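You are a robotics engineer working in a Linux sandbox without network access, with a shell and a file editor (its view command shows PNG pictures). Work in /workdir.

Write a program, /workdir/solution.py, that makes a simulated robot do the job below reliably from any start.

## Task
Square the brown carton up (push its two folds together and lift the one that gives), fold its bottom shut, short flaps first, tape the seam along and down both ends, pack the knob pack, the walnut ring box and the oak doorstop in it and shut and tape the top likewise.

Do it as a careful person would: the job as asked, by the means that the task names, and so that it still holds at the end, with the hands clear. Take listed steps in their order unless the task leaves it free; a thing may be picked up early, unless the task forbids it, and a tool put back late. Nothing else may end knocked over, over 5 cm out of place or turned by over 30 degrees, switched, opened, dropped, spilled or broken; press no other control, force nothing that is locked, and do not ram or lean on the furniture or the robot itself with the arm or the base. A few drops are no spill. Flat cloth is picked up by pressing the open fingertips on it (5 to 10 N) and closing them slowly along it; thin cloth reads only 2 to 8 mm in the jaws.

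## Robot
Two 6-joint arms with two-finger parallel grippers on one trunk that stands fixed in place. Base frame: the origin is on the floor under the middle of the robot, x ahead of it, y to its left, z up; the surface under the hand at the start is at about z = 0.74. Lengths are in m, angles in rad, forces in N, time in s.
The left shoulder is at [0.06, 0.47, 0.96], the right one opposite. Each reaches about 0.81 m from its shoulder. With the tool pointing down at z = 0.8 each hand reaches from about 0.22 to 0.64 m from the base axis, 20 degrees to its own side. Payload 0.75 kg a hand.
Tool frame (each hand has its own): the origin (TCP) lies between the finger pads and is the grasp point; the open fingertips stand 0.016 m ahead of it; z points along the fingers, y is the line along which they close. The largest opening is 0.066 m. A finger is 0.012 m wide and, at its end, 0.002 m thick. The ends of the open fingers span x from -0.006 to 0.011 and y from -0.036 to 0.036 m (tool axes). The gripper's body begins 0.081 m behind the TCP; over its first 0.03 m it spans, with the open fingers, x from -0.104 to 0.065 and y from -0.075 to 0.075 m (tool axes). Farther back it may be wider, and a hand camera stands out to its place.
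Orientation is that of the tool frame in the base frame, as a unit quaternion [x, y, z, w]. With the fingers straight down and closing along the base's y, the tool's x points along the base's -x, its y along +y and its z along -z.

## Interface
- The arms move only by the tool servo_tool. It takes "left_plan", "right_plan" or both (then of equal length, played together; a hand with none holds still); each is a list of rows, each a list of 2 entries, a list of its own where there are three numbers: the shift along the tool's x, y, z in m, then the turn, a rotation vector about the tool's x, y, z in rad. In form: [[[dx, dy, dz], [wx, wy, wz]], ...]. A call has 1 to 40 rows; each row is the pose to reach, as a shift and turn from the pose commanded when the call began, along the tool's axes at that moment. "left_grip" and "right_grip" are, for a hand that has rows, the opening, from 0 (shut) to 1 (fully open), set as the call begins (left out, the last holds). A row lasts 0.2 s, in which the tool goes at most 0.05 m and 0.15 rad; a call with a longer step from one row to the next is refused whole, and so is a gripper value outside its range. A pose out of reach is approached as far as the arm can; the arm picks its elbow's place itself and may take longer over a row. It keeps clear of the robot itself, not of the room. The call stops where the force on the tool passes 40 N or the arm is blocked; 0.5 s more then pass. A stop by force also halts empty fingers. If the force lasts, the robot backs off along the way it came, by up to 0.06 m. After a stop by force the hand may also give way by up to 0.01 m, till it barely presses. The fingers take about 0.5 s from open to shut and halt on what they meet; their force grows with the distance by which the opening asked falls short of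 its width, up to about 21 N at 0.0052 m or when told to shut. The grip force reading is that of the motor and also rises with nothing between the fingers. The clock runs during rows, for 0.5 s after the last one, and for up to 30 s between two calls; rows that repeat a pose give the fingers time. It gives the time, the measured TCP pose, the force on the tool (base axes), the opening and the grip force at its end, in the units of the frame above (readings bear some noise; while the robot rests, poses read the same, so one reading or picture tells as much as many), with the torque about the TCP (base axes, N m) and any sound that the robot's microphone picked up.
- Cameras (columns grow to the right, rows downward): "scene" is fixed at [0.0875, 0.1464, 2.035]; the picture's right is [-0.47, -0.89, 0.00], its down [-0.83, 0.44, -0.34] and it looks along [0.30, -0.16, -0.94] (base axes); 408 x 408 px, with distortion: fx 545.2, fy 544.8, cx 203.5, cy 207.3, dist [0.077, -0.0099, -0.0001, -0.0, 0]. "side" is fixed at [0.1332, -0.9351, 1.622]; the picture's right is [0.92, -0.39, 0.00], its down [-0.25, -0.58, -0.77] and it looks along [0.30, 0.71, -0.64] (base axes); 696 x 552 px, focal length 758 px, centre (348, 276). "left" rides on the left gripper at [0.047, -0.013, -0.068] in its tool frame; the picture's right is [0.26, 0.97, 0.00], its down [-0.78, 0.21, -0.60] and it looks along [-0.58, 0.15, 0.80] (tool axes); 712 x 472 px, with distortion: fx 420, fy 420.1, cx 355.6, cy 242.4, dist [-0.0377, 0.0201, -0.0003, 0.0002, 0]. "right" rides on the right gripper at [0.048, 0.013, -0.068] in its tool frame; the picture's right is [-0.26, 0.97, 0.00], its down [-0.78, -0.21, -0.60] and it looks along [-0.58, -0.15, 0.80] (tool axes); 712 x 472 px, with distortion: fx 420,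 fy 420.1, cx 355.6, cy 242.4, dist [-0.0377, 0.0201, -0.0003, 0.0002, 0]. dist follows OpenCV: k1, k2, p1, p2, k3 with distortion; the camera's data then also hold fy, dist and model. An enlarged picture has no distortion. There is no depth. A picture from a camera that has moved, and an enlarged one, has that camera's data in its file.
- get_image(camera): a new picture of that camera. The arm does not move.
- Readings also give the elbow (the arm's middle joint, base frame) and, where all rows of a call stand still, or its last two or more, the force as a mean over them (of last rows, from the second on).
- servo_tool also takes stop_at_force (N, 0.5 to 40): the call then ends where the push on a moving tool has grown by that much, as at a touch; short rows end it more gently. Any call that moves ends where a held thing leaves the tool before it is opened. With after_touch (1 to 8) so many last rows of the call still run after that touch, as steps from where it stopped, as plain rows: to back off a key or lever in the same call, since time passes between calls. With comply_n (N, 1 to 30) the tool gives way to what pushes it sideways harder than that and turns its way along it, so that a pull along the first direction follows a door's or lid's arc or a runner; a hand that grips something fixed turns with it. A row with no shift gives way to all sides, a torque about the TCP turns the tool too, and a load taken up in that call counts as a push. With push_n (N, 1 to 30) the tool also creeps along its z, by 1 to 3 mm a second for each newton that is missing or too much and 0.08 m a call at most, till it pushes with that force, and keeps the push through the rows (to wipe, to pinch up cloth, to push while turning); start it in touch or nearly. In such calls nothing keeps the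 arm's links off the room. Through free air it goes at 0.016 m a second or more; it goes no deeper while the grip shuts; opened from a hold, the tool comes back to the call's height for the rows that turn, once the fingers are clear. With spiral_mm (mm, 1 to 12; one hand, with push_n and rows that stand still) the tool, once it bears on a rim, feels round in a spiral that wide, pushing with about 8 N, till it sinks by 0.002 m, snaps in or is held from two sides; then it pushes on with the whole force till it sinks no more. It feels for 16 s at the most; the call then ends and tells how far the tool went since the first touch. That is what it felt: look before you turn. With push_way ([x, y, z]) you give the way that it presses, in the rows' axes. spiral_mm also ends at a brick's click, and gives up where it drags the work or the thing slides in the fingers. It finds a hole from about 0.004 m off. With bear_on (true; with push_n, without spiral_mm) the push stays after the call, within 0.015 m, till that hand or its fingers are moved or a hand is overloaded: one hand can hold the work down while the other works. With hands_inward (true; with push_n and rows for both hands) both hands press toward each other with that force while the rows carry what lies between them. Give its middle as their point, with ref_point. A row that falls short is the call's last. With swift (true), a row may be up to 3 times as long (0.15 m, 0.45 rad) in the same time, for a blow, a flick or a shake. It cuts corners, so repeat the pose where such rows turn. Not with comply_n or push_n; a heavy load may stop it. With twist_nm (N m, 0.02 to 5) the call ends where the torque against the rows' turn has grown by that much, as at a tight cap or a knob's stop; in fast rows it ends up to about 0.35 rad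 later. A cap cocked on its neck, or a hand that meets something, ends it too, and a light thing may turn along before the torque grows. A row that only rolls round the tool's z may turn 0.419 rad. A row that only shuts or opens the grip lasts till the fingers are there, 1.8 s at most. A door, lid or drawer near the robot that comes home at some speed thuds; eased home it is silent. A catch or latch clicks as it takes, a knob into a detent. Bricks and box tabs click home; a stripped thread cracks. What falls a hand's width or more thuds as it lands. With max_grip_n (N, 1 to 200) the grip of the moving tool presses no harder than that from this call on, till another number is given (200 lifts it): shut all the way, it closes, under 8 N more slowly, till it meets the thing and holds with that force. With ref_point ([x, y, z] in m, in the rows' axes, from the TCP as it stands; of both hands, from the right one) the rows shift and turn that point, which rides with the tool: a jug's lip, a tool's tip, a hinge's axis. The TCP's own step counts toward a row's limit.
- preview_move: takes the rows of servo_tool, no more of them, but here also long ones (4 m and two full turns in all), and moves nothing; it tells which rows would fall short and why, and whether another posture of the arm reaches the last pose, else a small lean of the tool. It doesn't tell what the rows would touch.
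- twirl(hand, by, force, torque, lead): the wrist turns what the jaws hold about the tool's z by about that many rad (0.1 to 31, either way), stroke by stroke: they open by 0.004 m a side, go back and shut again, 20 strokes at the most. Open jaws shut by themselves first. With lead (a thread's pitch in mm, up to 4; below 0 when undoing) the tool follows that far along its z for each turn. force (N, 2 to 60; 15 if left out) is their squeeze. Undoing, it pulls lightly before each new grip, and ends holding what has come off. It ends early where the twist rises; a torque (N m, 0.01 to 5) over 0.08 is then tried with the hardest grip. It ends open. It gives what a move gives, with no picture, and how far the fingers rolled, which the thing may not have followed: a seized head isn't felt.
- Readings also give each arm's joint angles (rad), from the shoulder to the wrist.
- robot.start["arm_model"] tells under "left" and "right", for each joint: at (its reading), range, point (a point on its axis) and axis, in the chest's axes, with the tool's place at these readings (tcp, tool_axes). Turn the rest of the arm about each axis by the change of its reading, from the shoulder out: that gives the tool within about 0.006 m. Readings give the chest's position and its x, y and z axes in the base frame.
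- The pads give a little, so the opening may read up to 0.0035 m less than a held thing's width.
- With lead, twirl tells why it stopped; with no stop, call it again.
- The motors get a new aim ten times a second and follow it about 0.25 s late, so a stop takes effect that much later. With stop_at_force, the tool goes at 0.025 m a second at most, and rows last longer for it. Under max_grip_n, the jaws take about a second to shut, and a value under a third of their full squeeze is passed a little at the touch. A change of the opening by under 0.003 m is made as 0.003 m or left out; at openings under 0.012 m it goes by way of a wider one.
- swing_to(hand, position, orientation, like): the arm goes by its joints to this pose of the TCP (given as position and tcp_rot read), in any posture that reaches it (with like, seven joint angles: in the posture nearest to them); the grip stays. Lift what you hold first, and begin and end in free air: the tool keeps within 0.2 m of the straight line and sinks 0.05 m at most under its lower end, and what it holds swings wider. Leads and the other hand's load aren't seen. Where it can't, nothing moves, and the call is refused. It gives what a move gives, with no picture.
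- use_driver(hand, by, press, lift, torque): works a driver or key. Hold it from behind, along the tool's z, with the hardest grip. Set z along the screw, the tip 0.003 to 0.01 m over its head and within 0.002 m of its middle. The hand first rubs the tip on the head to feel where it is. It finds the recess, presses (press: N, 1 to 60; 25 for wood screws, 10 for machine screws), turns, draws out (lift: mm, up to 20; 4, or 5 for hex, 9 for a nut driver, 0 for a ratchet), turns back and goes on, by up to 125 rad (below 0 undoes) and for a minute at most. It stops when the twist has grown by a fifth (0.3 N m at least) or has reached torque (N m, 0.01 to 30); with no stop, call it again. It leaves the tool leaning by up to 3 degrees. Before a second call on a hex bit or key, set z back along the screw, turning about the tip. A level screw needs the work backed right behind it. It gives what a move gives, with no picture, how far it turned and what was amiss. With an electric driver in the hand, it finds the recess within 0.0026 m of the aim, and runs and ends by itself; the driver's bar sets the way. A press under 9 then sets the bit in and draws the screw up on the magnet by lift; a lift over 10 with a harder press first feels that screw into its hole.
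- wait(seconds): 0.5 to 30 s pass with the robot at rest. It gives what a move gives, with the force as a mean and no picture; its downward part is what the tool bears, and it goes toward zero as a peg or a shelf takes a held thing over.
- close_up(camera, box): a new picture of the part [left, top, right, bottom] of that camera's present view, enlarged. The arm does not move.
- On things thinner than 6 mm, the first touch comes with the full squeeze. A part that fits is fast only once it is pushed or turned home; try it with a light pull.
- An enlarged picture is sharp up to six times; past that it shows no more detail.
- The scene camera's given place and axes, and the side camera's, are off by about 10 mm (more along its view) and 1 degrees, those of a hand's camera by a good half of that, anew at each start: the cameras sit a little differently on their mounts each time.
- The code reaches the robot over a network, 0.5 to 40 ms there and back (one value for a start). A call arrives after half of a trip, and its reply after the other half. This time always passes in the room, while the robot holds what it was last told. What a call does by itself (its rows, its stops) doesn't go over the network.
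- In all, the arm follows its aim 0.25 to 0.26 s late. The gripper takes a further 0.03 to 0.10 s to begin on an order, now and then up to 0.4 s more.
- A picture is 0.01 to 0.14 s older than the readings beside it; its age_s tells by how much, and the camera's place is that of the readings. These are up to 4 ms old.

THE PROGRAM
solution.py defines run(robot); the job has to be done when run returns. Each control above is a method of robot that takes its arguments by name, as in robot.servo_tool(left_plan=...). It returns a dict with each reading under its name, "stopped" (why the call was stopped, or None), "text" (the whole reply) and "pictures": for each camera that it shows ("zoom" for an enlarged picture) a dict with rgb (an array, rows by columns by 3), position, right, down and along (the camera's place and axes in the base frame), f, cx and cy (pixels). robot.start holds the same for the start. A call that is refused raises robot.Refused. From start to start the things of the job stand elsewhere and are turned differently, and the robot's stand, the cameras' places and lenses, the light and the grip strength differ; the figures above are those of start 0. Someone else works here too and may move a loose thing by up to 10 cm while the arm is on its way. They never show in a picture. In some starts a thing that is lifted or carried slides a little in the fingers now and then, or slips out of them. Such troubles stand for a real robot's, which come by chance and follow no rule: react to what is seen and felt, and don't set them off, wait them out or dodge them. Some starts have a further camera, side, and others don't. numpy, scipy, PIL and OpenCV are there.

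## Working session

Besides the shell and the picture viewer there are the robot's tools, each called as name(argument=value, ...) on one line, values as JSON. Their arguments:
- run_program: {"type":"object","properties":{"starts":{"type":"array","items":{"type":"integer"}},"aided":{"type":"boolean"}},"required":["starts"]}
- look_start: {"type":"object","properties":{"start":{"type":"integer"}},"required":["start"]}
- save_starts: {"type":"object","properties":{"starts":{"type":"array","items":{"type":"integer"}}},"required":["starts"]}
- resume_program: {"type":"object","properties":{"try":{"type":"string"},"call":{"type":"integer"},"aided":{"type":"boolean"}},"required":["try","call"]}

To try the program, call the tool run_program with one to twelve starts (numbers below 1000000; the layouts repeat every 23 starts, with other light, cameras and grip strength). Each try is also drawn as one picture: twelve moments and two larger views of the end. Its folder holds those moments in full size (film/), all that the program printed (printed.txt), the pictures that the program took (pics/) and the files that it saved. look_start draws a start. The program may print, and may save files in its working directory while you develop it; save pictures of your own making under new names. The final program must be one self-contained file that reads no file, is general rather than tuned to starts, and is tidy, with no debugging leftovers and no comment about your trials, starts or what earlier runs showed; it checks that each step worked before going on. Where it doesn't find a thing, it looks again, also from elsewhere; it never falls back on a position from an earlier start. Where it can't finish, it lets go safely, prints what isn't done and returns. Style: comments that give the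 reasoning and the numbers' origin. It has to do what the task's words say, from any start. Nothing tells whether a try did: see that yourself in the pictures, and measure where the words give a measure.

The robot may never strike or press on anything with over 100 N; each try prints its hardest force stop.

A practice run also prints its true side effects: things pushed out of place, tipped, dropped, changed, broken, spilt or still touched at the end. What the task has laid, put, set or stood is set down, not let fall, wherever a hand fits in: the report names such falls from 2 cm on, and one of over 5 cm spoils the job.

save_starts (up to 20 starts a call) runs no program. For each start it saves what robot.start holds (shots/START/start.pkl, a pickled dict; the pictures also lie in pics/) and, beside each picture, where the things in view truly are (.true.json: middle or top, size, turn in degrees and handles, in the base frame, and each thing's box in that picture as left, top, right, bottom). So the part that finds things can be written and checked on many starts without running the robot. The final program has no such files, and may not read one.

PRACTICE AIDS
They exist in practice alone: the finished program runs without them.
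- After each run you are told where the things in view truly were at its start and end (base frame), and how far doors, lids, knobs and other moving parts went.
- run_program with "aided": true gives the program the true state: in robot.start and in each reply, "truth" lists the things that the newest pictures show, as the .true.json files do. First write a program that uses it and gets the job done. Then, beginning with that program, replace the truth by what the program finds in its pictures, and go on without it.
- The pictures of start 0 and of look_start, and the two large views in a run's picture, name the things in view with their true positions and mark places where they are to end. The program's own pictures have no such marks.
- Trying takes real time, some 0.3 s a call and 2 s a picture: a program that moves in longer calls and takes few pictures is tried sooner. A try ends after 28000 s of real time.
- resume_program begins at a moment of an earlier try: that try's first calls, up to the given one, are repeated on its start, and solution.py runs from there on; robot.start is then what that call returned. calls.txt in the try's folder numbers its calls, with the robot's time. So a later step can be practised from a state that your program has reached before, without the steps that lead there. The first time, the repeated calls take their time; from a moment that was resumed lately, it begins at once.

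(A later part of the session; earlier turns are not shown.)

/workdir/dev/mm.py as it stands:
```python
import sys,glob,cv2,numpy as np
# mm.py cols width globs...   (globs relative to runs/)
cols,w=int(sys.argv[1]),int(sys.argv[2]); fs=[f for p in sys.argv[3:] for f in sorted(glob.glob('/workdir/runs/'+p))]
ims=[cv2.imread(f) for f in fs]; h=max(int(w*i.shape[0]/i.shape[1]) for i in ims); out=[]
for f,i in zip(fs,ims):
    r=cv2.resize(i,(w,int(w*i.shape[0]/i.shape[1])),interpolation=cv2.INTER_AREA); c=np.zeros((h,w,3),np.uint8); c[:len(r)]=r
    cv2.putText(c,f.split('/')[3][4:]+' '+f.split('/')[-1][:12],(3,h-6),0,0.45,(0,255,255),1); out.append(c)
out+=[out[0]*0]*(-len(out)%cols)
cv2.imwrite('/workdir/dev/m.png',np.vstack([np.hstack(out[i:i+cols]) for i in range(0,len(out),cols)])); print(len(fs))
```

```bash
cd /workdir; cat src/j_tape.py
```

```text
# ------------------------------------------------------------------------------------------ taping

# The gun at work, in the carton's frame: nose down, with the tape trailing toward +x.
NOSE_DOWN = turn_y(90) @ turn_x(90)
# The handle is taken just behind the roll. The gun swivels in the pads there, and slides on by some millimetres.
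GUN_PIVOT = shift(-0.046, -0.017, 0.028)
GUN_HANG = shift(-0.053, -0.018, 0.032) @ turn_y(-36) @ turn_z(180) @ DOWN @ shift(z=TIP)
GUN_SWIVELS = range(-16, 33, 8)     # how much more steeply than that it may come to hang
READY = (140, 40, -55)      # off the far end; see gun_hand
# The gun is turned with its nose just above things that are set aside. It hangs too steeply to swivel, and with
# its straight edge downward: should it slip, it falls back on its plate instead of rolling away on its roll.
TURNING_PLACE, TURNING_HANG = shift(0.42, -0.36, TABLE + 0.2), turn_z(-42) @ shift(y=0.05) @ turn_y(57) @ turn_z(45)


class Taper(Folder):
    """Tapes the seam with the gun in the right hand."""

    taped = False       # the gun has been all along the seam
    gun_away = False    # it has been taken up, and has not yet been seen back in its place
    gun_home = None
    roller_stop = READY
    misses = 0          # how often the tape has not taken everywhere

    def gun_ways(self, gun, hang=34):
        """The hand's ways while the gun's nose stays on the table: as the gun swivels up in the fingers until it hangs
        at an angle, and as the hand then stands it steeply on its nose and lifts it.

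        The wrist's roll has a gap of 12 degrees just about here; if need be the gun is taken and left that much askew.
        """
        def arc(stages, askew):
            return [gun @ shift(0.2 * (1 - cos(slope)), 0, 0.2 * sin(slope)) @ GUN_PIVOT @ turn_y(tilt)
                    @ turn_z(180 - askew) @ DOWN @ shift(z=0.008) for slope, tilt in stages]

        arm = self.right
        askew = next((askew for askew in (0, 3, -3, 6, -6, 9, -9, 12, -12) if arm.posture_for(
            arc([(0, 0), (45, 10)], askew - 2.5) + arc([(45, 10), (0, 0)], askew + 2.5)) is not None), 0)
        swivel, steepen = (arc(np.linspace(*ends, 9), askew) for ends in itertools.pairwise([(0, 0), (hang, 0), (hang + 22, 22)]))
        # Where the gun lies far out, the arm has to draw it in on its nose meanwhile.
        back = next(back for back in np.arange(0, 0.5, 0.01) if norm(arm.wrist(shift(-back) @ steepen[-1])) < arm.REACH - 0.015)
        steepen = [shift(-share * back) @ pose for share, pose in zip(np.linspace(0, 1, len(steepen)), steepen)]
        return swivel, steepen + [shift(back / 2 - 0.06, 0, 0.08) @ steepen[-1]]

    def check_gun(self):
        if not 0.017 < self.right.width < 0.028:     # the handle is 24 mm thick
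            raise Failed("the tape gun is not in the hand")

    def take_gun(self):
        """Takes the gun so that it sits at about 35 degrees to the hand, at which the arm gets it round both ends.

        In a light grip it swivels under its own weight. Then it is gripped hard and stood steeply on its nose
        before it is lifted, so that it swivels no farther.
        """
        arm = self.right
        self.close_in(self.gun, lambda: {arm: [shift(0.03, 0, 0.16) @ self.gun_ways(self.gun.pose)[0][0]]},
                      by_hand=True, grip=0.75)
        swivel, steepen = self.gun_ways(self.gun.pose)
        hand = swivel[0]
        self.approach({arm: [shift(z=0.1) @ hand, *swivel]})
        self.settle({arm: shift(z=0.05) @ hand})
        self.settle({arm: hand}, step=0.012)
        self.stay([arm], grip=0.0, hold=8, max_grip_n=10)
        self.check_gun()
        if self.gun_home is None or not (self.gun_away or self.gun_is_home()):      # somebody else may have moved it
            self.gun_home = self.gun.pose
        self.held, self.gun.seen, self.gun_away = GUN_HANG, False, True
        arm.load, arm.put_back = [place(inv(self.held), solid) for solid in WHOLE_GUN], self.put_gun_back
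        self.settle({arm: swivel}, step=0.02, within=0.005, hold=3)
        self.stay([arm], grip=0.0, hold=4, max_grip_n=200)
        self.move({arm: steepen}, step=0.02)

    def see_gun(self, swivels=(0,), twist=0.02):
        """Sees how the gun sits in the hand, and returns whether that could be made out."""
        arm = self.right
        self.check_gun()
        views = [self.hand_view(arm), self.zoom(place(arm.pose @ inv(self.held), (0.03, 0, 0.029)), 0.4)]
        self.held, support = self.seat(arm, self.held, WHOLE_GUN, reddish, views, swivels, twist)
        return support > 0.55

    def put_gun_back(self):
        """Goes the way of taking it backward, as the gun would jam in the fingers if it were pushed down on its nose."""
        arm, home = self.right, self.gun_home @ shift(-0.007)       # by this much it has slid on
        swivel, steepen = self.gun_ways(home)
        self.swing_gun(self.postures_for({arm: [steepen[-1], *swivel[::-1]]})[arm])
        self.see_gun(GUN_SWIVELS)
        swivel, steepen = self.gun_ways(home, hang=np.degrees(np.arccos(-self.held[2, 2])))
        self.learn([arm])
        self.settle({arm: [shift(z=0.012) @ pose for pose in steepen[::-1]]}, 0.004, LEVEL, step=0.02)
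        self.settle({arm: swivel[::-1]}, step=0.015, within=0.004)
        self.grip([arm], 0.05)
        arm.load, self.gun.seen = [], True
        self.gun.state[:] = *self.gun_home[:2, 3], yaw_of(self.gun_home)
        self.rise([arm], 0.16)
        self.debug("gun back")
        self.park(arm)

    def turn_gun_over(self):
        """Lifts the fallen gun by the end of its handle, so that it swivels down in the fingers, and lays it on its plate.

        It hangs up to 25 degrees short of plumb, so the hand rocks to get it past that before its nose is set down.
        """
        def way(option):
            def hand(pose, x, up, tilt=0):
                return pose @ shift(x, 0.017, 0.028 + up) @ turn_y(-tilt) @ turn_z(spin) @ DOWN @ shift(z=0.008)

            rest, spin = option
            fallen, nose = self.fallen_gun.pose, rest @ shift(0.153) @ turn_z(180)
            return {arm: [hand(fallen, -0.107, 0.12), hand(fallen, -0.107, 0), hand(fallen, -0.02, 0.29),
                          hand(nose, 0.12, 0.3), hand(nose, 0.12, 0.3, 40), hand(nose, 0.02, 0.29),
                          *(hand(nose, 0.26 * sin(angle), 0.26 * cos(angle)) for angle in range(10, 91, 10))]}

        def plan():
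            taken = Plan.covered(self.others(None), 1.0, 0.015)
            rests = [on_table(x, self.gun_home[1, 3] + 0.03, yaw) for yaw in (60, 90, 30, 120, 0) for x in (0.42, 0.38)]
            rests.sort(key=lambda rest: (Plan.covered([place(rest, solid) for solid in WHOLE_GUN]) & taken).any())
            return way(self.in_reach(way, itertools.product(rests, (0, 180))))

        def lay_down():
            self.settle({arm: path[0]}, 0.008, step=0.02)
            self.debug("hung")
            self.move({arm: path[1:4]}, step=0.02, turn=0.1)
            self.debug("rocked")
            self.settle({arm: path[4:]}, 0.005, step=0.02)
            self.grip([arm], 0.05)
            arm.load = []
            self.rise([arm], 0.16)
            self.park(arm)

        arm = self.right
        self.close_in(self.fallen_gun, plan, by_hand=True, grip=0.75)
        _, grip, *path = plan()[arm]
        self.settle({arm: shift(z=0.05) @ grip})
        self.settle({arm: grip}, step=0.012)
        self.grip([arm], 0)
        self.check_gun()
        self.fallen_gun.seen, arm.load, arm.put_back = False, [block((-60, 60), (-60, 60), (0, 260))], lay_down
        lay_down()

    def topple_gun(self):
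        """Pushes the standing gun over by the top of its roll: onto its plate, unless there is more room on the other side."""
        def hand(across, up=0.0):
            pose = self.standing_gun.pose
            side = 1 if place(inv(pose), TURNING_PLACE[:3, 3])[1] < 0.08 else -1
            return shift(*place(pose, (0.035, side * across, 0.088 + up))) @ DOWN

        arm = self.right
        self.close_in(self.standing_gun, lambda: {arm: [hand(0.06, 0.1), hand(0.06), hand(-0.03)]}, grip=0.0)
        self.settle({arm: hand(0.06)}, 0.005)
        self.move({arm: [hand(-0.03), hand(-0.03, 0.1)]}, step=0.01)
        self.standing_gun.seen = False
        self.park(arm)

    def find_gun(self):
        """Finds the gun after it has been in the hand. If it has slipped out, it may have hit the carton and fallen any way."""
        self.find_standing()
        for _ in range(3):
            if self.look_for(self.gun):
                return
            if self.look_for(self.fallen_gun):
                self.turn_gun_over()
            else:
                self.find(self.standing_gun)
                self.topple_gun()
        self.find(self.gun)

    def tidy_gun(self):
        """Leaves the gun where it was taken from, also if it has slipped out of the hand on the way."""
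        if not self.right.load:
            self.find_gun()
            if not self.gun_is_home():
                self.take_gun()
        if self.right.load:
            self.put_gun_back()
        self.find(self.gun)
        if not self.gun_is_home():
            raise Failed("the tape gun does not lie where it was")
        self.gun_away = False

    def gun_is_home(self):
        return np.all(np.less(distance(self.gun.pose, self.gun_home), (0.025, 0.25)))

    def gun_hand(self, x, z, lean):
        """The hand for the roller's middle at x and z (mm, from the middle of the rim) and the gun's lean toward -x.

        The gun leans less where the arm would not reach.
        """
        roller = self.carton.facing(TAPE_YAW) @ shift(x / 1000, 0, self.rim + z / 1000)
        hands = [roller @ turn_y(-share * lean) @ NOSE_DOWN @ shift(*-ROLLER) @ self.held for share in np.linspace(1, 0.75, 16)]
        return next((hand for hand in hands if norm(self.right.wrist(hand)) < self.right.REACH), hands[-1])

    def swing_gun(self, end):
        """Swings to a posture by way of the turning place. The gun goes the way round that the wrist's roll has to go."""
        arm, start = self.right, self.right.posture
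        first, last = (yaw_of(arm.actual(joints) @ inv(self.held) @ turn_y(-90)) for joints in (start, end))
        roll = np.degrees(start[5] - end[5])
        for share in np.linspace(0.2, 0.9, 5):
            hand = TURNING_PLACE @ turn_z(first + share * (roll + wrap(last - first - roll))) @ TURNING_HANG @ self.held
            posture, between = max(arm.solutions(hand), key=lambda joints: joints[4] * end[4]), start + share * (end - start)
            self.swing({arm: np.clip(between + wrap(posture - between, 2 * np.pi), *arm.limits.T)}, hold=0)
        self.swing({arm: end}, hold=0)

    def bring_gun(self):
        """Brings the gun to the far end and sees how it sits in the hand."""
        arm, stops = self.right, [(150, 70, 0), (125, -30, -62), (0, 15, 0), (-122, -18, 62)]
        self.swing_gun(self.postures_for({arm: [self.gun_hand(*stop) for stop in stops]})[arm])
        self.move({arm: self.gun_hand(*READY)}, hold=2)
        if not self.see_gun(GUN_SWIVELS):
            raise Failed("it cannot be seen how the tape gun sits in the hand")

    def roll(self, *stops, push=None, along="xyz", within=0.003):
        """Leads the roller through stops (see gun_hand) and makes it catch up along some of the carton's axes.

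        It may push with a force meanwhile. A gun that is pressed on swivels square to the card, so it is held square.
        """
        arm, frame = self.right, self.carton.facing(TAPE_YAW)[:3, :3]
        arm.point = place(inv(self.held), ROLLER)
        stops = np.vstack([np.linspace(a, b, 5)[1:] for a, b in itertools.pairwise([self.roller_stop, *stops])])
        self.roller_stop, axes = stops[-1], frame.T[[axis in along for axis in "xyz"]]
        self.move({arm: [self.gun_hand(*stop) for stop in stops]}, step=0.008, turn=0.07, push=push and {arm: frame @ push})
        arm.slant = np.clip(arm.slant + 0.8 * rotvec_of(arm.goal @ inv(arm.pose)), -0.07, 0.07)
        if push:    # what gun and carton give is made up for
            way = arm.force / norm(push)
            arm.deeper = way * np.clip(place(arm.pose - arm.goal, arm.point) @ way, 0, 0.01)
            self.learn([arm], axes, arm.point, within)
            self.stay([arm])
        self.catch_up([arm], within, axes, arm.point)
        self.debug("roll", self.roller_stop)
        self.check_gun()

    def aim_anew(self, **options):
        """The carton may have given way and the gun swivelled, and the tape takes only within 12 mm of the seam's line."""
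        self.see_gun(**options)
        self.glance(self.carton, glimpse=True)

    def hold_down(self, inward, up, lean):
        """The left hand steps to another place, so far inward of its crease, and presses the carton down there."""
        left, spot = self.left, self.on_long_flap(self.left, inward, up, lean)
        self.settle({left: shift(z=0.025) @ left.goal}, 0.008, np.eye(3)[2:], step=0.01)
        self.settle({left: shift(z=0.025) @ spot}, 0.003, LEVEL, step=0.01)
        self.press({left: spot}, 20, step=0.008)

    def lay_tape(self):
        """Lays the tape up the far end, along the seam and down the near end, in one strip.

        The roller touches the ends at x = 111 and the top at z = 16. The tape takes from about 4 N on, and bridges
        up to 40 mm where it is not pressed. The gun twists in the grip unless it leans nearly the way that it pushes.
        """
        left, roll, force = self.left, self.roll, 6 + 0.5 * min(self.misses, 3)
        on_far_end, on_top, on_near_end = (-force, 0, 0), (0, 0, -8), (force + 1.25, 0, 0)
        self.roller_stop = READY
        roll((135, 5, -60), within=0.008)
        # Rolled upward, the gun would droop in the grip, so the far end is dabbed twice.
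        for z, lean in ((-37, -60), (-11, -62)):
            roll((120, z, lean), within=0.004)
            roll((111, z, lean), push=on_far_end, along="y")
            roll((121, z, lean), along="")
            self.aim_anew()
        # The roller would catch under the rim, so it is lifted round the corners.
        roll((117, 22, -45), (100, 27, -20), (94, 27, -5), within=0.006)
        self.see_gun()
        roll((90, 24, -5), within=0.004)
        roll((90, 16, -5), push=on_top, along="y")
        roll((52, 16, 0), push=on_top, along="y")
        self.hold_down(0.02, 0.006, 50)      # the tape now holds the flaps, and the left hand makes way
        roll((-20, 16, 5), push=on_top, along="y")
        roll((-90, 16, 15), push=on_top, along="y")
        lean = 76 if self.rim == RIM_BOTTOM_UP else 66      # lower down, the hand would meet the robot's stand
        roll((-94, 24, 20), (-118, 22, 45), (-122, 6, lean + 3), within=0.01)
        self.hold_down(0.045, 0.002, 5)      # only the very ends of the fingers do not slide on card
        self.aim_anew(twist=1e-4)       # pressed on the top, the gun does not twist
        roll((-118, -6, lean + 6), within=0.004)
        roll((-111, -7, lean + 6), push=on_near_end, along="yz", within=0.004)
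        roll((-111, -42, lean), push=on_near_end, along="yz", within=0.004)
        # The roll would meet the rim before the blade meets the card, but the tape parts as the gun is drawn away.
        roll((-135, -36, lean - 9), (-160, -20, 45), (-165, 70, 25), along="")
        self.taped, left.busy = True, False
        self.move({left: [self.on_long_flap(left, 0.04, 0.02, 10), self.on_long_flap(left, -0.01, 0.07, 35)]})
        self.park(left)
        roll((-60, 110, 0), along="")

    def end_views(self):
        """Each hand looks at the end of the carton that is on its side, the right one from as far round as it reaches."""
        ends = {self.left: turn_z(180) @ shift(0.1), self.right: shift(0.1) @ turn_z(-30)}
        self.approach({arm: [self.carton.facing(TAPE_YAW) @ end @ shift(0.06, 0, self.rim + 0.04) @ turn_y(35)
                             @ turn_z(180) @ DOWN] for arm, end in ends.items()}, grip=1.0, hold=2)
        views = [self.hand_view(arm) for arm in self.arms]
        self.park()
        return views

    def check_tape(self):
        """Looks at the seam from above and at each end from a hand. Taped card is redder than the card beside it."""
        def redder(view, points):
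            """By how much, on the paler of the two sides of the seam."""
            def tone(*offsets):
                pixels = view.project(place(pose, np.array(points)[:, None] + np.outer(offsets, (0, 1, 0))))
                return np.median(sample(view.red, pixels), axis=1)

            return np.min([tone(*side * np.r_[0.008, 0.012, 0.016]) - tone(*side * np.r_[0.034, 0.04, 0.046])
                           for side in (1, -1)], axis=0)

        self.find_standing()
        pose, above = self.carton.facing(TAPE_YAW), self.close_view(self.carton, self.carton.state)
        near, far = self.end_views()
        # The tape measures 0.1 to 0.25 and bare card under 0.02; where the tape glares, another view shows it.
        seam = [(x, 0, self.rim + 0.002) for x in np.linspace(-0.084, 0.084, 15)]
        along = np.mean(np.max([redder(view, seam) for view in (above, near, far)], axis=0) > 0.04)
        # Down the ends only what runs on from the rim counts, as the other side's tape comes up to meet it.
        ends = [redder(view, [(x, 0, self.rim - depth) for depth in np.arange(0.0125, 0.07, 0.005)]) > 0.07
                for view, x in ((near, -0.0985), (far, 0.0985))]
        down = [0.01 + 0.005 * np.cumprod(taped).sum() for taped in ends]
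        self.debug("tape", along, down, (above, near, far))
        if along < 0.9 or min(down) < 0.033:
            self.misses += 1
            raise Failed("the tape does not run all along the seam and down both ends")

    def shut(self):
        """Shuts and tapes the upper side. After trouble it goes on from where it had got to."""
        if not self.flaps[2]:
            self.fold_short_flaps()
        if not self.taped:
            if self.gun_away:
                self.find_gun()
            self.fold_long_flaps()
            self.take_gun()
            self.bring_gun()
            self.lay_tape()
        self.tidy_gun()
        self.taped = False
        self.check_tape()
        self.flaps = (90,) * 4
```

```bash
cd /workdir; cat src/z_job.py; sed -n '/^814\|^== gun 814/,$p' runs/105_start72/log.txt | tail -60 | cut -c1-170 | head -50
```

```text
# ----------------------------------------------------------------------------------------- the job

class Job(Packer):
    """Runs the steps, and after any trouble gets the hands clear so that the step can begin anew."""

    def let_go(self):
        reply = self.robot.wait(seconds=1)      # fingers that have lost their load are still closing
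        for arm in self.arms:
            arm.read(reply)
            arm.busy = False
            if arm.width < 0.012:   # nothing that is carried is this thin
                arm.load = []
        pinching = [arm for arm in self.arms if 0.0005 < arm.width < 0.012]
        if pinching:
            self.grip(pinching, 0.033)
        clear = self.carton.top + 0.06
        for arm in self.arms:
            back = shift(z=0.01) @ arm.goal @ shift(z=-0.025)
            low = arm.outline(arm.posture)[:, 2].min()
            if low < clear:
                with suppress(Failed):      # at the end of its reach the arm gets clear by parking
                    self.move({arm: [back, shift(z=clear - low) @ back]}, step=0.015)
        self.park(*(arm for arm in self.arms if not arm.load))      # a parked hand is not over the table
        for arm in self.arms:
            with suppress(self.robot.Refused):      # a row that fell short has left the command unknown
                self.swing_to(arm, arm.posture)
            if arm.load:
                arm.put_back()

    def succeeds(self, step, *arguments):
        try:
            step(*arguments)
            return True
        except (Failed, self.robot.Refused) as trouble:
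            print(f"Trouble: {trouble}")
        for _ in range(3):
            with suppress(Failed, self.robot.Refused):
                self.let_go()
                break
        return False

    def steps(self):
        yield "measuring the robot", self.calibrate
        yield "finding the things", self.survey
        yield "squaring the carton up", self.square_up
        yield "standing it bottom up", self.stand_up
        yield "shutting and taping the bottom", self.shut
        yield "turning it over", self.turn_over
        for which in ("first", "second", "third"):
            yield f"packing the {which} item", self.pack
        yield "shutting and taping the top", self.shut

    def square_up(self):
        self.drag()
        self.square()

    def debug(self, *a):
        pass


def run(robot):
    job = Job(robot)
    steps = list(job.steps())
    for done, (_, step) in enumerate(steps):
        if not any(job.succeeds(step) for _ in range(4)):
            print("Not done:", "; ".join(name for name, _ in steps[done:]))
            return
    print("The carton is packed, shut and taped.")
814 hold seat [ 1  0  4  0 -1  0] 0.86 ['0.066', '0.022']
== gun 814
816 roll 135 5 -60 true [130 1 -2] own [131 -4 -1] tw -0 sw 1 C 368 -35 -36 fl 4 lead 6 8 17 d0
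821 roll 120 -37 -60 true [114 -1 -42] own [114 -3 -40] tw 0 sw -0 C 368 -35 -36 fl 4 lead 3 8 29 d0
823 roll 111 -37 -60 true [109 0 -39] own [109 -3 -38] tw 0 sw 0 C 368 -35 -36 fl 4 lead 3 8 29 d0
824 roll 121 -37 -60 true [114 1 -32] own [114 -3 -28] tw 1 sw 0 C 368 -35 -36 fl 4 lead 3 8 29 d0
826 hold seat [-1  0  0  0  0  0] 0.78 ['0.066', '0.022']
827 see carton [365 -34] [-36  -3  63 127  62  57] 0.96 0.67 | ([0.329, -0.089], 144.0)
829 roll 120 -11 -62 true [116 -4 -13] own [117 -4 -10] tw 0 sw -1 C 368 -35 -36 fl 4 lead 8 9 32 d0
831 roll 111 -11 -62 true [109 2 -13] own [110 0 -10] tw 0 sw 0 C 368 -35 -36 fl 4 lead 8 9 32 d0
832 roll 121 -11 -62 true [118 0 -7] own [119 -1 -4] tw 0 sw -0 C 368 -35 -36 fl 4 lead 8 9 32 d0
834 hold seat [1 0 0 0 0 0] 0.70 ['0.066', '0.022']
835 see carton [365 -34] [-36  -2  59 133  62  49] 0.89 0.73 | ([0.329, -0.089], 144.0)
837 roll 94 27 -5 true [93 -1 26] own [92 -3 27] tw 0 sw -0 C 368 -35 -36 fl 4 lead 3 10 28 d0
839 hold seat [2 0 1 1 0 1] 0.77 ['0.066', '0.022']
840 roll 90 24 -5 true [90 0 26] own [89 -2 24] tw 0 sw 0 C 368 -35 -36 fl 4 lead 3 10 28 d0
842 roll 90 16 -5 true [87 0 14] own [87 -3 13] tw 0 sw 0 C 368 -35 -36 fl 4 lead 3 15 28 d3
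844 roll 52 16 0 true [49 2 12] own [51 0 9] tw -1 sw -0 C 368 -35 -36 fl 0 lead 3 15 28 d7
853 roll -20 16 5 true [-23 -4 12] own [-20 -5 9] tw -1 sw -0 C 368 -35 -36 fl 0 lead 3 15 28 d7
855 roll -90 16 15 true [-89 -1 12] own [-86 -1 10] tw -1 sw -0 C 368 -35 -36 fl 0 lead 3 15 28 d6
857 roll -122 6 69 true [-129 3 8] own [-124 1 10] tw -1 sw 0 C 368 -35 -36 fl 0 lead -3 8 23 d0
864 hold seat [-1  0 -2  0  0  0] 0.62 ['0.065', '0.022']
865 see carton [366 -35] [-36  -1  56 136  71  56] 0.86 0.54 | ([0.329, -0.089], 144.0)
866 roll -118 -6 72 true [-123 2 -8] own [-120 -1 -5] tw -1 sw 0 C 368 -35 -36 fl 0 lead -3 8 23 d0
869 roll -111 -7 72 true [-115 2 -22] own [-106 -1 -11] tw -4 sw 0 C 371 -38 -36 fl 0 lead -3 10 30 d6
871 roll -111 -42 66 true [-114 1 -50] own [-104 -1 -40] tw -4 sw -0 C 371 -38 -36 fl 0 lead -3 10 30 d10
872 roll -165 70 25 true [-187 1 60] own [-175 -2 62] tw -4 sw 0 C 371 -38 -36 fl 0 lead -3 10 30 d0
875 roll -60 110 0 true [-76 5 115] own [-65 1 112] tw -4 sw -0 C 367 -32 -35 fl 0 lead -3 10 30 d0
883 hold seat [ 0  1 -3 -2 -3  2] 0.83 ['0.066', '0.022']
891 PLAY row 1 (row 1: the arm can't take that pose from this posture; short by 0.0 m and 0.052 rad)
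    right 0 1 plan [0.0802 0.4063 2.1318 0.0092 0.5924 3.0015] read [0.07  0.377 2.112 0.007 0.602 2.995]
891 FAIL shut>tidy_gun>put_gun_back>grip : row 1 (row 1: the arm can't take that pose from this posture; short by 0.0 m and 0.052 rad)
Trouble: row 1 (row 1: the arm can't take that pose from this posture; short by 0.0 m and 0.052 rad)
902 FAIL let_go let_go>put_gun_back>see_gun>check_gun the tape gun is not in the hand
911 FAIL let_go let_go>put_gun_back>see_gun>check_gun the tape gun is not in the hand
920 FAIL let_go let_go>put_gun_back>see_gun>check_gun the tape gun is not in the hand
926 FAIL shut>tidy_gun>put_gun_back>see_gun>check_gun : the tape gun is not in the hand
Trouble: the tape gun is not in the hand
936 FAIL let_go let_go>put_gun_back>see_gun>check_gun the tape gun is not in the hand
945 FAIL let_go let_go>put_gun_back>see_gun>check_gun the tape gun is not in the hand
954 FAIL let_go let_go>put_gun_back>see_gun>check_gun the tape gun is not in the hand
960 FAIL shut>tidy_gun>put_gun_back>see_gun>check_gun : the tape gun is not in the hand
Trouble: the tape gun is not in the hand
970 FAIL let_go let_go>put_gun_back>see_gun>check_gun the tape gun is not in the hand
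979 FAIL let_go let_go>put_gun_back>see_gun>check_gun the tape gun is not in the hand
988 FAIL let_go let_go>put_gun_back>see_gun>check_gun the tape gun is not in the hand
NOT DONE top
```

```bash
cd /workdir; cat src/a_core.py
```

```text
"""Squares up a flat carton, shuts and tapes its bottom, packs three things, shuts and tapes its top.

Lengths are in metres. Poses are 4 x 4 matrices; a hand's pose is that of the point between its
fingertips, with the tool's axes. Joint angles are in radians, all other angles in degrees.
"""
import itertools
import re
from collections import namedtuple
from contextlib import suppress
from functools import partial

import cv2
import numpy as np
from scipy.optimize import least_squares
from scipy.spatial.transform import Rotation

TABLE = 0.74        # height of the table top; both hands feel for it, which ties all heights to it
TIP = 0.016         # the fingertips stand this far ahead of the TCP
FULL_OPEN = 0.066


class Failed(Exception):
    """A step did not have the effect that it should have."""


# ---------------------------------------------------------------------------------------- geometry

def shift(x=0.0, y=0.0, z=0.0):
    pose = np.eye(4)
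    pose[:3, 3] = x, y, z
    return pose


def motion(offset, rotvec):
    pose = shift(*offset)
    pose[:3, :3] = cv2.Rodrigues(np.asarray(rotvec, float))[0]
    return pose


def turn_x(angle):
    return motion((0, 0, 0), (np.radians(angle), 0, 0))


def turn_y(angle):
    return motion((0, 0, 0), (0, np.radians(angle), 0))


def turn_z(angle):
    return motion((0, 0, 0), (0, 0, np.radians(angle)))


def on_table(x, y, yaw=0.0):
    return shift(x, y, TABLE) @ turn_z(yaw)


def yaw_of(pose):
    return np.degrees(np.arctan2(pose[1, 0], pose[0, 0]))


def rotvec_of(pose):
    return Rotation.from_matrix(pose[:3, :3]).as_rotvec()


def place(pose, points):
    return np.asarray(points, float) @ pose[:3, :3].T + pose[:3, 3]


def blend(a, b, share):
    """The pose that lies the given share of the way from a to b."""
    pose = a @ motion((0, 0, 0), share * rotvec_of(inv(a) @ b))
    pose[:3, 3] = a[:3, 3] + share * (b[:3, 3] - a[:3, 3])
    return pose


def distance(a, b):
    """How far apart two poses are, as a length and as an angle in radians."""
    return norm(a[:3, 3] - b[:3, 3]), norm(rotvec_of(inv(a) @ b))


def wrap(angle, period=360.0):
    return (angle + period / 2) % period - period / 2


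def sin(angle):
    return np.sin(np.radians(angle))


def cos(angle):
    return np.cos(np.radians(angle))


def block(xs, ys, zs):
    """The corners of a block; its bounds are given in millimetres."""
    return np.array(list(itertools.product(xs, ys, zs)), float) / 1000


inv, norm = np.linalg.inv, np.linalg.norm
DOWN = turn_y(180)  # fingers down and closing along y; the bulky side of the hand points to +x
LEVEL = np.eye(3)[:2]


# -------------------------------------------------------------------------------------------- arms

# The hand as convex solids, measured in pictures of it: finger rail, camera, bulky side, wrist.
HAND_BODY = [block((-21, 21), (-80, 80), (-122, -95)), block((22, 65), (-26, 26), (-113, -88)),
             block((-125, -22), (-22, 22), (-160, -113)), block((-35, 35), (-35, 35), (-230, -120))]


def fingers(width):
    """The last 45 mm of both fingers, which taper to their tips, as measured in pictures."""
    one = np.vstack([block((-1.4, 8.5), (0.2, 1.3), (0,)), block((-18.3, 17.2), (5.1, 21.5), (-45,))])
    return [(one + (0, width / 2, 0)) * (1, side, 1) for side in (1, -1)]


def whole_fingers(width, start=0.0):
    """Both fingers, generously, from a distance behind their tips up to the rail."""
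    one = np.vstack([block((-3 - 0.4 * start, 10 + 0.3 * start), (-1, 3 + 0.5 * start), (1 - start,)),
                     block((-30, 30), (-1, 38), (-70, -95))])
    return [(one + (0, width / 2, 0)) * (1, side, 1) for side in (1, -1)]


def hand_at(pose, width):
    return [place(pose, part) for part in HAND_BODY + whole_fingers(width)]


HAND_POINTS = np.vstack(hand_at(np.eye(4), FULL_OPEN) + fingers(FULL_OPEN))


class Arm:
    """One arm's kinematics, with the errors of its readings: an offset for each joint and a shift."""

    # Link lengths, and the upper arm's built-in bend, as robot.start["arm_model"] has them.
    UPPER, FORE, HAND, BEND = 0.3059, 0.3000, 0.1997 + TIP, 0.1974
    REACH = 0.592   # of the wrist; a stretched arm cannot make up for its sag
    STIFFNESS = np.array([72, 225, 220, 95, 140, 30])   # N m per rad, from the joints' lag under known loads

    def __init__(self, name, start):
        self.name = name
        self.side = 1 if name == "left" else -1
        model = start["arm_model"][name]
        self.shoulder = np.add(model["point"][1], start["chest position"])
        self.limits = np.delete(model["range"], 2, axis=0) + (0.02, -0.02)  # joint 3 is a dummy
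        self.errors = np.zeros(9)
        self.load = []      # what the hand holds, as solids in its own frame
        self.put_back = None    # the step that returns this to where it was taken from
        self.busy = False   # it holds the work, and must not be parked for a better view
        self.far = 0.615    # the leaflets' stands begin here at the nearest
        self.read(start)
        self.rebase()

    def read(self, reply):
        self.joints = np.delete(reply[self.name + "_joint angles"], 2)
        turned = Rotation.from_quat(reply[self.name + "_tcp_rot"]).as_rotvec()
        self.reading = motion(reply[self.name + "_position"], turned) @ shift(z=TIP)
        self.width = reply[self.name + "_grip_width"]
        self.strain = norm(reply[self.name + "_wrist_force"])
        self.pressure = reply[self.name + "_wrist_force"][2] - 2    # on the way down, 2 N of it are the joints' friction

    def rebase(self):
        """Takes the measured pose for the commanded one, as the robot does after a stop."""
        self.command = self.reading
        self.aim_at(self.joints)

    def aim_at(self, posture):
        self.goal, self.posture = self.actual(posture), posture
        self.lead = np.zeros(3)     # how far the command has to lie beyond the goal for the hand to get there
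        self.slant = np.zeros(3)    # the same for its attitude, as a rotation vector; this matters only with a long tool
        self.force = np.zeros(3)    # what the hand is to push with at the goal
        self.point = np.zeros(3)    # where it pushes, in its own frame: with the fingertips or with a tool
        self.deeper = np.zeros(3)   # how much farther than reckoned it has to be sent for that

    def led(self, pose):
        """What has to be commanded for a pose."""
        turned = motion((0, 0, 0), self.slant) @ pose
        return shift(*self.lead + self.deeper + place(pose - turned, self.point)) @ turned

    def leaning(self, lean, roll):
        """The hand's attitude, leaning out to its own side. At a roll of 90 its bulky side is outward, at -90 inward."""
        return turn_x(-self.side * lean) @ turn_z(self.side * roll) @ DOWN

    def nominal(self, joints):
        waist, upper, elbow, roll, pitch, spin = np.degrees(joints)
        base = shift(*self.shoulder) @ turn_z(-self.side * waist)
        wrist = (base @ turn_y(upper + np.degrees(self.BEND)) @ shift(z=self.UPPER)
                 @ turn_y(elbow - 90 - np.degrees(self.BEND)) @ shift(x=self.FORE))
        return (wrist @ turn_x(-self.side * roll) @ turn_y(pitch) @ turn_x(-self.side * spin)
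                @ turn_y(90) @ shift(z=self.HAND))

    def actual(self, joints, errors=None):
        errors = self.errors if errors is None else errors
        return shift(*errors[6:]) @ self.nominal(joints + errors[:6])

    @property
    def pose(self):
        return self.actual(self.joints) @ inv(self.nominal(self.joints)) @ self.reading

    def jacobian(self, joints):
        moved = [place(self.nominal(joints + step), self.point) for step in 1e-5 * np.eye(6)]
        return (moved - place(self.nominal(joints), self.point)) / 1e-5

    def give(self, joints, force):
        """How far the soft joints must be commanded past a posture for the hand to push with a force."""
        return self.jacobian(joints) @ force / self.STIFFNESS if force.any() else 0.0

    def hardness(self):
        """The force for each metre by which fingertips that cannot slide are sent deeper; it is 1 to 5 N a millimetre."""
        jacobian = self.jacobian(self.joints)
        return inv(jacobian.T / self.STIFFNESS @ jacobian)[2, 2]

    def solids(self):
        """The whole arm as convex solids, a little too large, for telling what it hides."""
        pose, bulk = self.pose, block(*[(-48, 48)] * 3)
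        waist, upper = np.degrees(self.joints[:2])
        elbow = place(shift(*self.shoulder) @ turn_z(-self.side * waist) @ turn_y(upper + np.degrees(self.BEND)),
                      (0, 0, self.UPPER))
        links = itertools.pairwise([self.shoulder, elbow, place(pose, (0, 0, -self.HAND))])
        return [np.vstack([bulk + a, bulk + b]) for a, b in links] + hand_at(pose, self.width)

    def wrist(self, pose):
        return pose[:3, 3] - self.HAND * pose[:3, 2] - self.errors[6:] - self.shoulder

    def solutions(self, pose):
        """Both postures (as they would be read) for a pose; one beyond reach gives the stretched arm."""
        wrist = self.wrist(pose)
        span = min(norm(wrist), self.UPPER + self.FORE - 0.004)
        azimuth, rise = np.arctan2(wrist[1], wrist[0]), np.arcsin(wrist[2] / norm(wrist))
        at_shoulder = np.arccos((self.UPPER ** 2 + span ** 2 - self.FORE ** 2) / (2 * self.UPPER * span))
        at_wrist = np.arcsin(np.sin(at_shoulder) * self.UPPER / self.FORE)
        upper, droop = np.pi / 2 - rise - at_shoulder - self.BEND, at_wrist - rise
        rest = inv(turn_z(np.degrees(azimuth)) @ turn_y(np.degrees(droop))) @ pose @ turn_y(-90)
        found = []
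        for flip in (1, -1):
            roll = np.arctan2(flip * rest[1, 0], -flip * rest[2, 0])
            spin = np.arctan2(flip * rest[0, 1], flip * rest[0, 2])
            joints = np.array([-self.side * azimuth, upper, droop + np.pi / 2 - upper, -self.side * roll,
                               flip * np.arccos(np.clip(rest[0, 0], -1, 1)), -self.side * spin])
            found.append(wrap(joints - self.errors[:6], 2 * np.pi))
        return found

    def follow(self, poses, posture, slack):
        """The postures that lead through neighbouring poses from the given one on."""
        path = []
        for pose in poses:
            turns = [wrap(joints - posture, 2 * np.pi) for joints in self.solutions(pose)]
            posture = np.clip(posture + min(turns, key=norm), *self.limits.T)
            short, askew = distance(self.actual(posture), pose)
            if short > slack or askew > 10 * slack:
                raise Failed(f"the {self.name} arm does not reach {np.round(pose[:3, 3], 3)}")
            path.append(posture)
        return path

    def posture_for(self, poses):
        """The posture from which the arm gets through all poses farthest from its joints' ends, or None."""
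        if max(norm(self.wrist(pose)) for pose in poses) > self.REACH:
            return None
        dense = [poses[0]] + interpolate({self: poses[0]}, {self: poses}, 0.03, 0.2)[self]
        best, best_room = None, -np.inf
        for first in self.solutions(poses[0]):
            try:
                path = np.array(self.follow(dense, first, slack=0.002))
            except Failed:
                continue
            room = min((path - self.limits[:, 0])[:, 3:].min(), (self.limits[:, 1] - path)[:, 3:].min())
            if room > best_room:
                best, best_room = path[0], room
        return best

    def parked(self, wrist):
        """The arm drawn in high and to its own side, out of the scene camera's view of the work."""
        return np.r_[-0.7, -0.65, 2.2, wrist]

    def route(self, end, obstacles):
        """Postures up to `end`, so close to each other that the robot follows the same joint path."""
        def through(*stops):
            return [joints for a, b in itertools.pairwise(stops)
                    for joints in np.linspace(a, b, int(np.abs(b - a).max() / 0.12) + 2)[1:]]

        def raised(joints, height):
            pose = self.actual(joints)
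            pose[2, 3] = height + max(self.actual(ends)[2, 3] for ends in (start, end))
            return np.clip(min(self.solutions(pose), key=lambda other: norm(other - joints)), *self.limits.T)

        def drawn_in(joints, share):
            return joints + share * (self.parked(joints[3:]) - joints)

        # The arm goes no farther out of its way than it must, and rather keeps a load over the table.
        start = self.posture
        floor = min(TABLE + 0.08, *(self.outline(joints)[:, 2].min() - 0.005 for joints in (start, end)))
        detours = ([(drawn_in, 0)] + [(raised, height) for height in (0.01, 0.04, 0.1, 0.2) if self.load]
                   + [(drawn_in, share) for share in (0.3, 0.6, 1)])
        for detour, amount in detours:
            path = through(start, detour(start, amount), detour(end, amount), end)
            if self.stays_clear(path, floor, obstacles):
                break
        return path

    def outline(self, joints):
        return place(self.actual(joints), np.vstack([HAND_POINTS, *self.load]))

    def stays_clear(self, postures, floor, obstacles=(), margin=0.03):
        """Whether hand and load stay above a floor, the robot's stand and upright cylinders, and short of the leaflets.

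        The stand reaches to x = 0.2 and z = 0.833. Leaflets that face the robot lean back; those that face away
        overhang to 35 mm behind their foot.
        """
        x, y, z = np.vstack([self.outline(joints) for joints in postures]).T
        return (np.all(z > np.where(x < 0.2 + margin, 0.833 + 0.6 * margin, floor))
                and np.all((x < self.far + np.minimum(0.005 + 0.45 * (z - TABLE), 0.03)) | (z > 1.03))
                and all(np.all((z > top) | (np.hypot(x - cx, y - cy) > radius)) for cx, cy, radius, top in obstacles))


def interpolate(starts, paths, step, turn):
    """Fills in poses, the same number for each arm, so that none is more than a step from the last."""
    dense = {arm: [starts[arm]] for arm in paths}
    for i in range(max(map(len, paths.values()))):
        legs = {arm: (dense[arm][-1], path[min(i, len(path) - 1)]) for arm, path in paths.items()}
        count = max(np.max(np.divide(distance(*leg), (step, turn))) for leg in legs.values())
        count = max(1, int(np.ceil(count - 1e-6)))
        for arm, leg in legs.items():
            dense[arm] += [blend(*leg, (j + 1) / count) for j in range(count)]
    return {arm: poses[1:] for arm, poses in dense.items()}


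def together(steps):
    """Turns a list of poses for several hands into a path for each hand."""
    return {arm: [poses[arm] for poses in steps] for arm in steps[0]}


class Mover:
    """Moves the hands to true poses, in spite of the readings' errors and the soft joints."""

    def __init__(self, robot):
        self.robot = robot
        self.left, self.right = self.arms = Arm("left", robot.start), Arm("right", robot.start)

    def play(self, postures, grip=None, hold=1, **options):
        """Sends the arms through postures, as rows of tool poses."""
        paths = {arm: [arm.nominal(joints) @ shift(z=-TIP) for joints in path] for arm, path in postures.items()}
        rows = interpolate({arm: arm.command @ shift(z=-TIP) for arm in paths}, paths, 0.048, 0.145)
        rows = {arm: poses + poses[-1:] * hold for arm, poses in rows.items()}
        if grip is not None:
            options.update({arm.name + "_grip": grip[arm] if isinstance(grip, dict) else grip for arm in rows})
        for first in range(0, max(map(len, rows.values())), 40):
            for arm, poses in rows.items():
                steps = [shift(z=TIP) @ inv(arm.command) @ pose for pose in poses[first:first + 40]]
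                options[arm.name + "_plan"] = [[s[:3, 3].tolist(), rotvec_of(s).tolist()] for s in steps]
            reply = self.robot.servo_tool(**options)
            short = next((reply[key] for key in reply if "out of reach" in key), None)
            played = int(re.search(r"\d+", short)[0]) if short else 40     # a row that falls short is the call's last
            for arm in self.arms:
                arm.read(reply)
                if reply["stopped"]:
                    arm.rebase()
                elif arm in rows:
                    arm.command = rows[arm][first:first + played][-1] @ shift(z=TIP)
                    if short:
                        arm.aim_at(arm.joints)
            if reply["stopped"] or short:
                raise Failed(reply["stopped"] or short)

    def move(self, paths, step=0.03, turn=0.12, push=None, **options):
        """Moves straight through true poses; on the way each hand's push changes to the given one, or to none."""
        paths = {arm: path if isinstance(path, list) else [path] for arm, path in paths.items()}
        dense = interpolate({arm: arm.goal for arm in paths}, paths, step, turn)
        postures, forces, push = {}, {}, push or {}
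        for arm, poses in dense.items():
            arm.deeper *= arm in push
            slack = 0.012 + distance(arm.goal, arm.led(arm.goal))[0]
            postures[arm] = arm.follow([arm.led(pose) for pose in poses], arm.posture, slack)
            forces[arm] = np.linspace(arm.force, push.get(arm, np.zeros(3)), len(poses) + 1)[1:]
        self.play({arm: [joints + arm.give(joints, force) for joints, force in zip(path, forces[arm])]
                   for arm, path in postures.items()}, **options)
        for arm, poses in dense.items():
            arm.goal, arm.posture, arm.force = poses[-1], postures[arm][-1], forces[arm][-1]

    def learn(self, arms, axes=np.eye(3), point=(0, 0, 0), within=0.0):
        """Leads from now on by what the hands' point trails along the axes. Returns the arms that trailed."""
        lags = {arm: axes.T @ axes @ (place(arm.goal, point) - place(arm.pose, point)) for arm in arms}
        trailing = [arm for arm in arms if norm(lags[arm]) > within]
        for arm in trailing:
            arm.lead = np.clip(arm.lead + 0.9 * lags[arm], -0.03, (0.03, 0.03, 0.04))
        return trailing

    def settle(self, paths, within=0.002, axes=np.eye(3), point=(0, 0, 0), **options):
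        """Moves, then corrects along the given axes until the hands' point is where it should be."""
        self.move(paths, **options)
        self.catch_up(paths, within, axes, point)

    def catch_up(self, arms, within, axes=np.eye(3), point=(0, 0, 0)):
        for _ in range(4):
            # Friction alone reads up to 15 N; a hand that reads 25 N is held up by something.
            trailing = self.learn([arm for arm in arms if arm.strain < 25], axes, point, within)
            if not trailing:
                break
            self.stay(trailing)

    def press(self, paths, force, within=2.5, **options):
        """Moves while pressing down, then corrects the hands' heights until each of them reads that force."""
        self.move(paths, push={arm: (0, 0, -force) for arm in paths}, **options)
        for _ in range(4):
            amiss = [arm for arm in paths if abs(arm.pressure - force) > within]
            if not amiss:
                break
            for arm in amiss:
                arm.deeper[2] -= np.clip(0.8 * (force - arm.pressure) / arm.hardness(), -0.005, 0.005)
            self.stay(amiss)

    def stay(self, arms, **options):
        self.move({arm: arm.goal for arm in arms}, push={arm: arm.force for arm in arms}, **options)

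    def grip(self, arms, width):
        self.stay(arms, grip=min(width / FULL_OPEN, 1.0), hold=3)

    def rise(self, arms, height, **options):
        self.move({arm: shift(z=height) @ arm.goal for arm in arms}, **options)

    def obstacles(self):
        return []

    def swing(self, postures, **options):
        """Goes joint by joint to postures, by way of the parking place where the direct way is unsafe."""
        for arm, end in postures.items():
            if arm.posture[4] * end[4] < 0:
                self.bend_over(arm, end)
        self.play({arm: arm.route(end, self.obstacles()) for arm, end in postures.items()}, **options)
        for arm, end in postures.items():
            arm.aim_at(end)
            if np.abs(arm.joints - end).max() > 0.5:
                arm.aim_at(arm.joints)
                raise Failed(f"the {arm.name} arm ended in another posture")

    def bend_over(self, arm, end):
        """Bends the wrist to its other side. Rows of poses cannot lead through a straight wrist."""
        before, after = (arm.parked((end[3], np.copysign(0.5, joints[4]), end[5])) for joints in (arm.posture, end))
        self.swing({arm: before}, hold=0)
        self.swing_to(arm, after)

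    def swing_to(self, arm, posture):
        """Leaves the way to the robot. Unlike rows, this commands a pose outright, so that it is known exactly afterward."""
        tcp = arm.nominal(posture) @ shift(z=-TIP)
        arm.read(self.robot.swing_to(hand=arm.name, position=tcp[:3, 3].tolist(), like=np.insert(posture, 2, 0).tolist(),
                                     orientation=Rotation.from_matrix(tcp[:3, :3]).as_quat().tolist()))
        arm.command = arm.nominal(posture)
        arm.aim_at(posture)

    @staticmethod
    def postures_for(plans):
        postures = {arm: arm.posture_for(plan) for arm, plan in plans.items()}
        if any(posture is None for posture in postures.values()):
            raise Failed("the work is out of reach")
        return postures

    def approach(self, plans, **options):
        """Swings to the first pose of each plan, in a posture that serves for the whole plan."""
        self.swing(self.postures_for(plans), **options)

    @staticmethod
    def in_reach(plan, options):
        """The first of the options for which the arms get through plan(option)."""
        for option in options:
            if all(arm.posture_for(poses) is not None for arm, poses in plan(option).items()):
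                return option
        raise Failed("the work is out of reach")

    def park(self, *arms):
        away = {arm: arm.parked(arm.posture[3:]) for arm in arms or self.arms if not arm.busy}
        away = {arm: posture for arm, posture in away.items() if np.abs(posture - arm.posture).max() > 0.05}
        if away:
            self.swing(away)
```

```bash
cd /workdir; grep -n "GUN\|ROLLER\|FALLEN" src/d_things.py src/e_look.py src/f_items.py; sed -n '/^# The tape gun\|^ROLLER\|^WHOLE_GUN/,+22p' src/d_things.py | head -80; grep -n "\.load\b" src/*.py | cut -c1-170; grep -n "self.grip(" src/*.py | cut -c1-150
```

```text
src/d_things.py:89:GUN_SHAPE = [cylinder(38, 9, 54, (3, 53)),
src/d_things.py:91:GUN_MARKS = [cylinder(39, 9, 37, (52, 55)),
src/d_things.py:94:FALLEN_SHAPE = [solid * (1, -1, 1) for solid in GUN_SHAPE]
src/d_things.py:95:FALLEN_MARKS = [np.minimum(cylinder(37, -9, 37, (53,)), (1, -0.024, 1)), np.minimum(GUN_MARKS[1] * (1, -1, 1), (-0.042, 1, 1))]
src/d_things.py:96:ROLLER = np.array([0.141, -0.050, 0.029])
src/d_things.py:98:WHOLE_GUN = GUN_SHAPE + [np.vstack([cylinder(141, -50, 12.5, (5, 53)), block((79,), (43,), (5, 53))])]
src/d_things.py:99:STANDING_GUN = [place(shift(z=0.049) @ turn_y(-21) @ turn_x(-90) @ shift(z=-0.029), solid) for solid in WHOLE_GUN]
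src/e_look.py:9:        self.gun = Thing("tape gun", GUN_SHAPE, 360, (0.46, -0.46, 0.0), field=crimson, marks=GUN_MARKS, area=(0.13, 0.18))
src/e_look.py:10:        self.fallen_gun = Thing("tape gun", FALLEN_SHAPE, 360, (0.43, -0.38, 0.0), field=crimson, marks=FALLEN_MARKS)
src/e_look.py:11:        self.standing_gun = Thing("tape gun", STANDING_GUN, 360, (0.43, -0.38, 0.0), field=reddish)
src/f_items.py:105:        gun = place(self.gun.pose, np.vstack([*GUN_SHAPE, ROLLER]))
# The tape gun as it lies, its nose toward +x: roll and handle; hub and handle as they show; the middle of the roller.
GUN_SHAPE = [cylinder(38, 9, 54, (3, 53)),
             np.vstack([block((-152, -22), (-28.5, -6), (17, 39)), block((-152, -22), (-23.5, -11), (12, 44))])]
GUN_MARKS = [cylinder(39, 9, 37, (52, 55)),
             np.vstack([block((-152, -20), (-29.5, -5), (17, 39)), block((-152, -20), (-24.5, -10), (12, 44))])]
# Fallen on its hub, it shows its plate, which leaves in sight only the handle and a segment of the hub's other end.
FALLEN_SHAPE = [solid * (1, -1, 1) for solid in GUN_SHAPE]
FALLEN_MARKS = [np.minimum(cylinder(37, -9, 37, (53,)), (1, -0.024, 1)), np.minimum(GUN_MARKS[1] * (1, -1, 1), (-0.042, 1, 1))]
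ROLLER = np.array([0.141, -0.050, 0.029])
# Seen edge on, the gun also shows its roller and the tape that runs to it. It can come to stand so, on roll and handle.
WHOLE_GUN = GUN_SHAPE + [np.vstack([cylinder(141, -50, 12.5, (5, 53)), block((79,), (43,), (5, 53))])]
STANDING_GUN = [place(shift(z=0.049) @ turn_y(-21) @ turn_x(-90) @ shift(z=-0.029), solid) for solid in WHOLE_GUN]

# Flat, the carton's x runs from the fold that stays down to the one that gives; +y is its top.
FLAT_SHAPE = [block((-161.3, 161.3), (-48, 48), (0, 9)), block((-157.6, 157.6), (-114, 114), (0, 9))]


def lying_shape(angle):
    """The carton lying on a long wall, with its short walls at an angle to that; the origin is under that wall."""
    base = block((-98.5, 98.5), (-114, 114), (0,))
    return [np.vstack([base, base + (0.134 * cos(angle), 0, 0.134 * sin(angle) + BOARD)])]


src/a_core.py:144:        self.load = []      # what the hand holds, as solids in its own frame
src/a_core.py:289:        detours = ([(drawn_in, 0)] + [(raised, height) for height in (0.01, 0.04, 0.1, 0.2) if self.load]
src/a_core.py:298:        return place(self.actual(joints), np.vstack([HAND_POINTS, *self.load]))
src/e_look.py:27:        loads = [place(arm.pose, solid) for arm in self.arms for solid in arm.load]
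src/e_look.py:90:            if arm.busy or arm.load:
src/f_items.py:150:        arm.load = [place(inv(grip), solid) for solid in shape]
src/f_items.py:173:        arm.load = [place(inv(grip), solid) for solid in item.shape()]
src/f_items.py:190:        arm.load = []
src/h_flip.py:107:        free = [arm for arm in (self.right, self.left) if not arm.load]
src/j_tape.py:68:        arm.load, arm.put_back = [place(inv(self.held), solid) for solid in WHOLE_GUN], self.put_gun_back
src/j_tape.py:92:        arm.load, self.gun.seen = [], True
src/j_tape.py:126:            arm.load = []
src/j_tape.py:137:        self.fallen_gun.seen, arm.load, arm.put_back = False, [block((-60, 60), (-60, 60), (0, 260))], lay_down
src/j_tape.py:169:        if not self.right.load:
src/j_tape.py:173:        if self.right.load:
src/k_pack.py:76:        arm.load, arm.busy = [], False
src/z_job.py:14:                arm.load = []
src/z_job.py:25:        self.park(*(arm for arm in self.arms if not arm.load))      # a parked hand is not over the table
src/z_job.py:29:            if arm.load:
src/f_items.py:171:        self.grip([arm], 0)
src/f_items.py:189:        self.grip([arm], item.opening)
src/h_flip.py:72:        self.grip(self.arms, 0)
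src/h_flip.py:80:        self.grip(self.arms, 0.033)
src/h_flip.py:119:            self.grip([arm], 0)
src/h_flip.py:121:            self.grip([arm], 0.033)
src/j_tape.py:91:        self.grip([arm], 0.05)
src/j_tape.py:125:            self.grip([arm], 0.05)
src/j_tape.py:135:        self.grip([arm], 0)
src/k_pack.py:75:        self.grip([arm], item.width + 0.01)
src/z_job.py:17:            self.grip(pinching, 0.033)
```

```bash
cd /workdir; for s in 64 68 74; do echo "## $s"; grep -n -A22 "FAIL shut>bring_gun" runs/105_start$s/log.txt | cut -c1-150 | grep -i "gun\|FAIL"; done; ls runs/105_start67 | grep shot | tr '\n' ' '; python3 dev/mm.py 3 520 '105_start67/shot_*topple*' >/dev/null
```

```text
## 64
230:741 FAIL shut>bring_gun>see_gun>check_gun : the tape gun is not in the hand
231-Trouble: the tape gun is not in the hand
242-771 FAIL shut>find_gun>w>turn_gun_over>close_in>plan>in_reach : the work is out of reach
## 68
217:676 FAIL shut>bring_gun>see_gun>check_gun : the tape gun is not in the hand
218-Trouble: the tape gun is not in the hand
229-706 FAIL shut>find_gun>w>turn_gun_over>close_in>plan>in_reach : the work is out of reach
## 74
253:798 FAIL shut>bring_gun>see_gun>check_gun : the tape gun is not in the hand
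254-Trouble: the tape gun is not in the hand
shot_079_0.jpg shot_1004_0.jpg shot_1050_0.jpg shot_1071_0.jpg shot_1121_0.jpg shot_1167_0.jpg shot_1213_0.jpg shot_1234_0.jpg shot_740_0.jpg shot_795_0.jpg shot_841_0.jpg shot_887_0.jpg shot_908_0.jpg shot_958_0.jpg Traceback (most recent call last):
  File "/workdir/dev/mm.py", line 4, in <module>
    ims=[cv2.imread(f) for f in fs]; h=max(int(w*i.shape[0]/i.shape[1]) for i in ims); out=[]
                                       ~~~^^^^^^^^^^^^^^^^^^^^^^^^^^^^^^^^^^^^^^^^^^^
ValueError: max() iterable argument is empty
```

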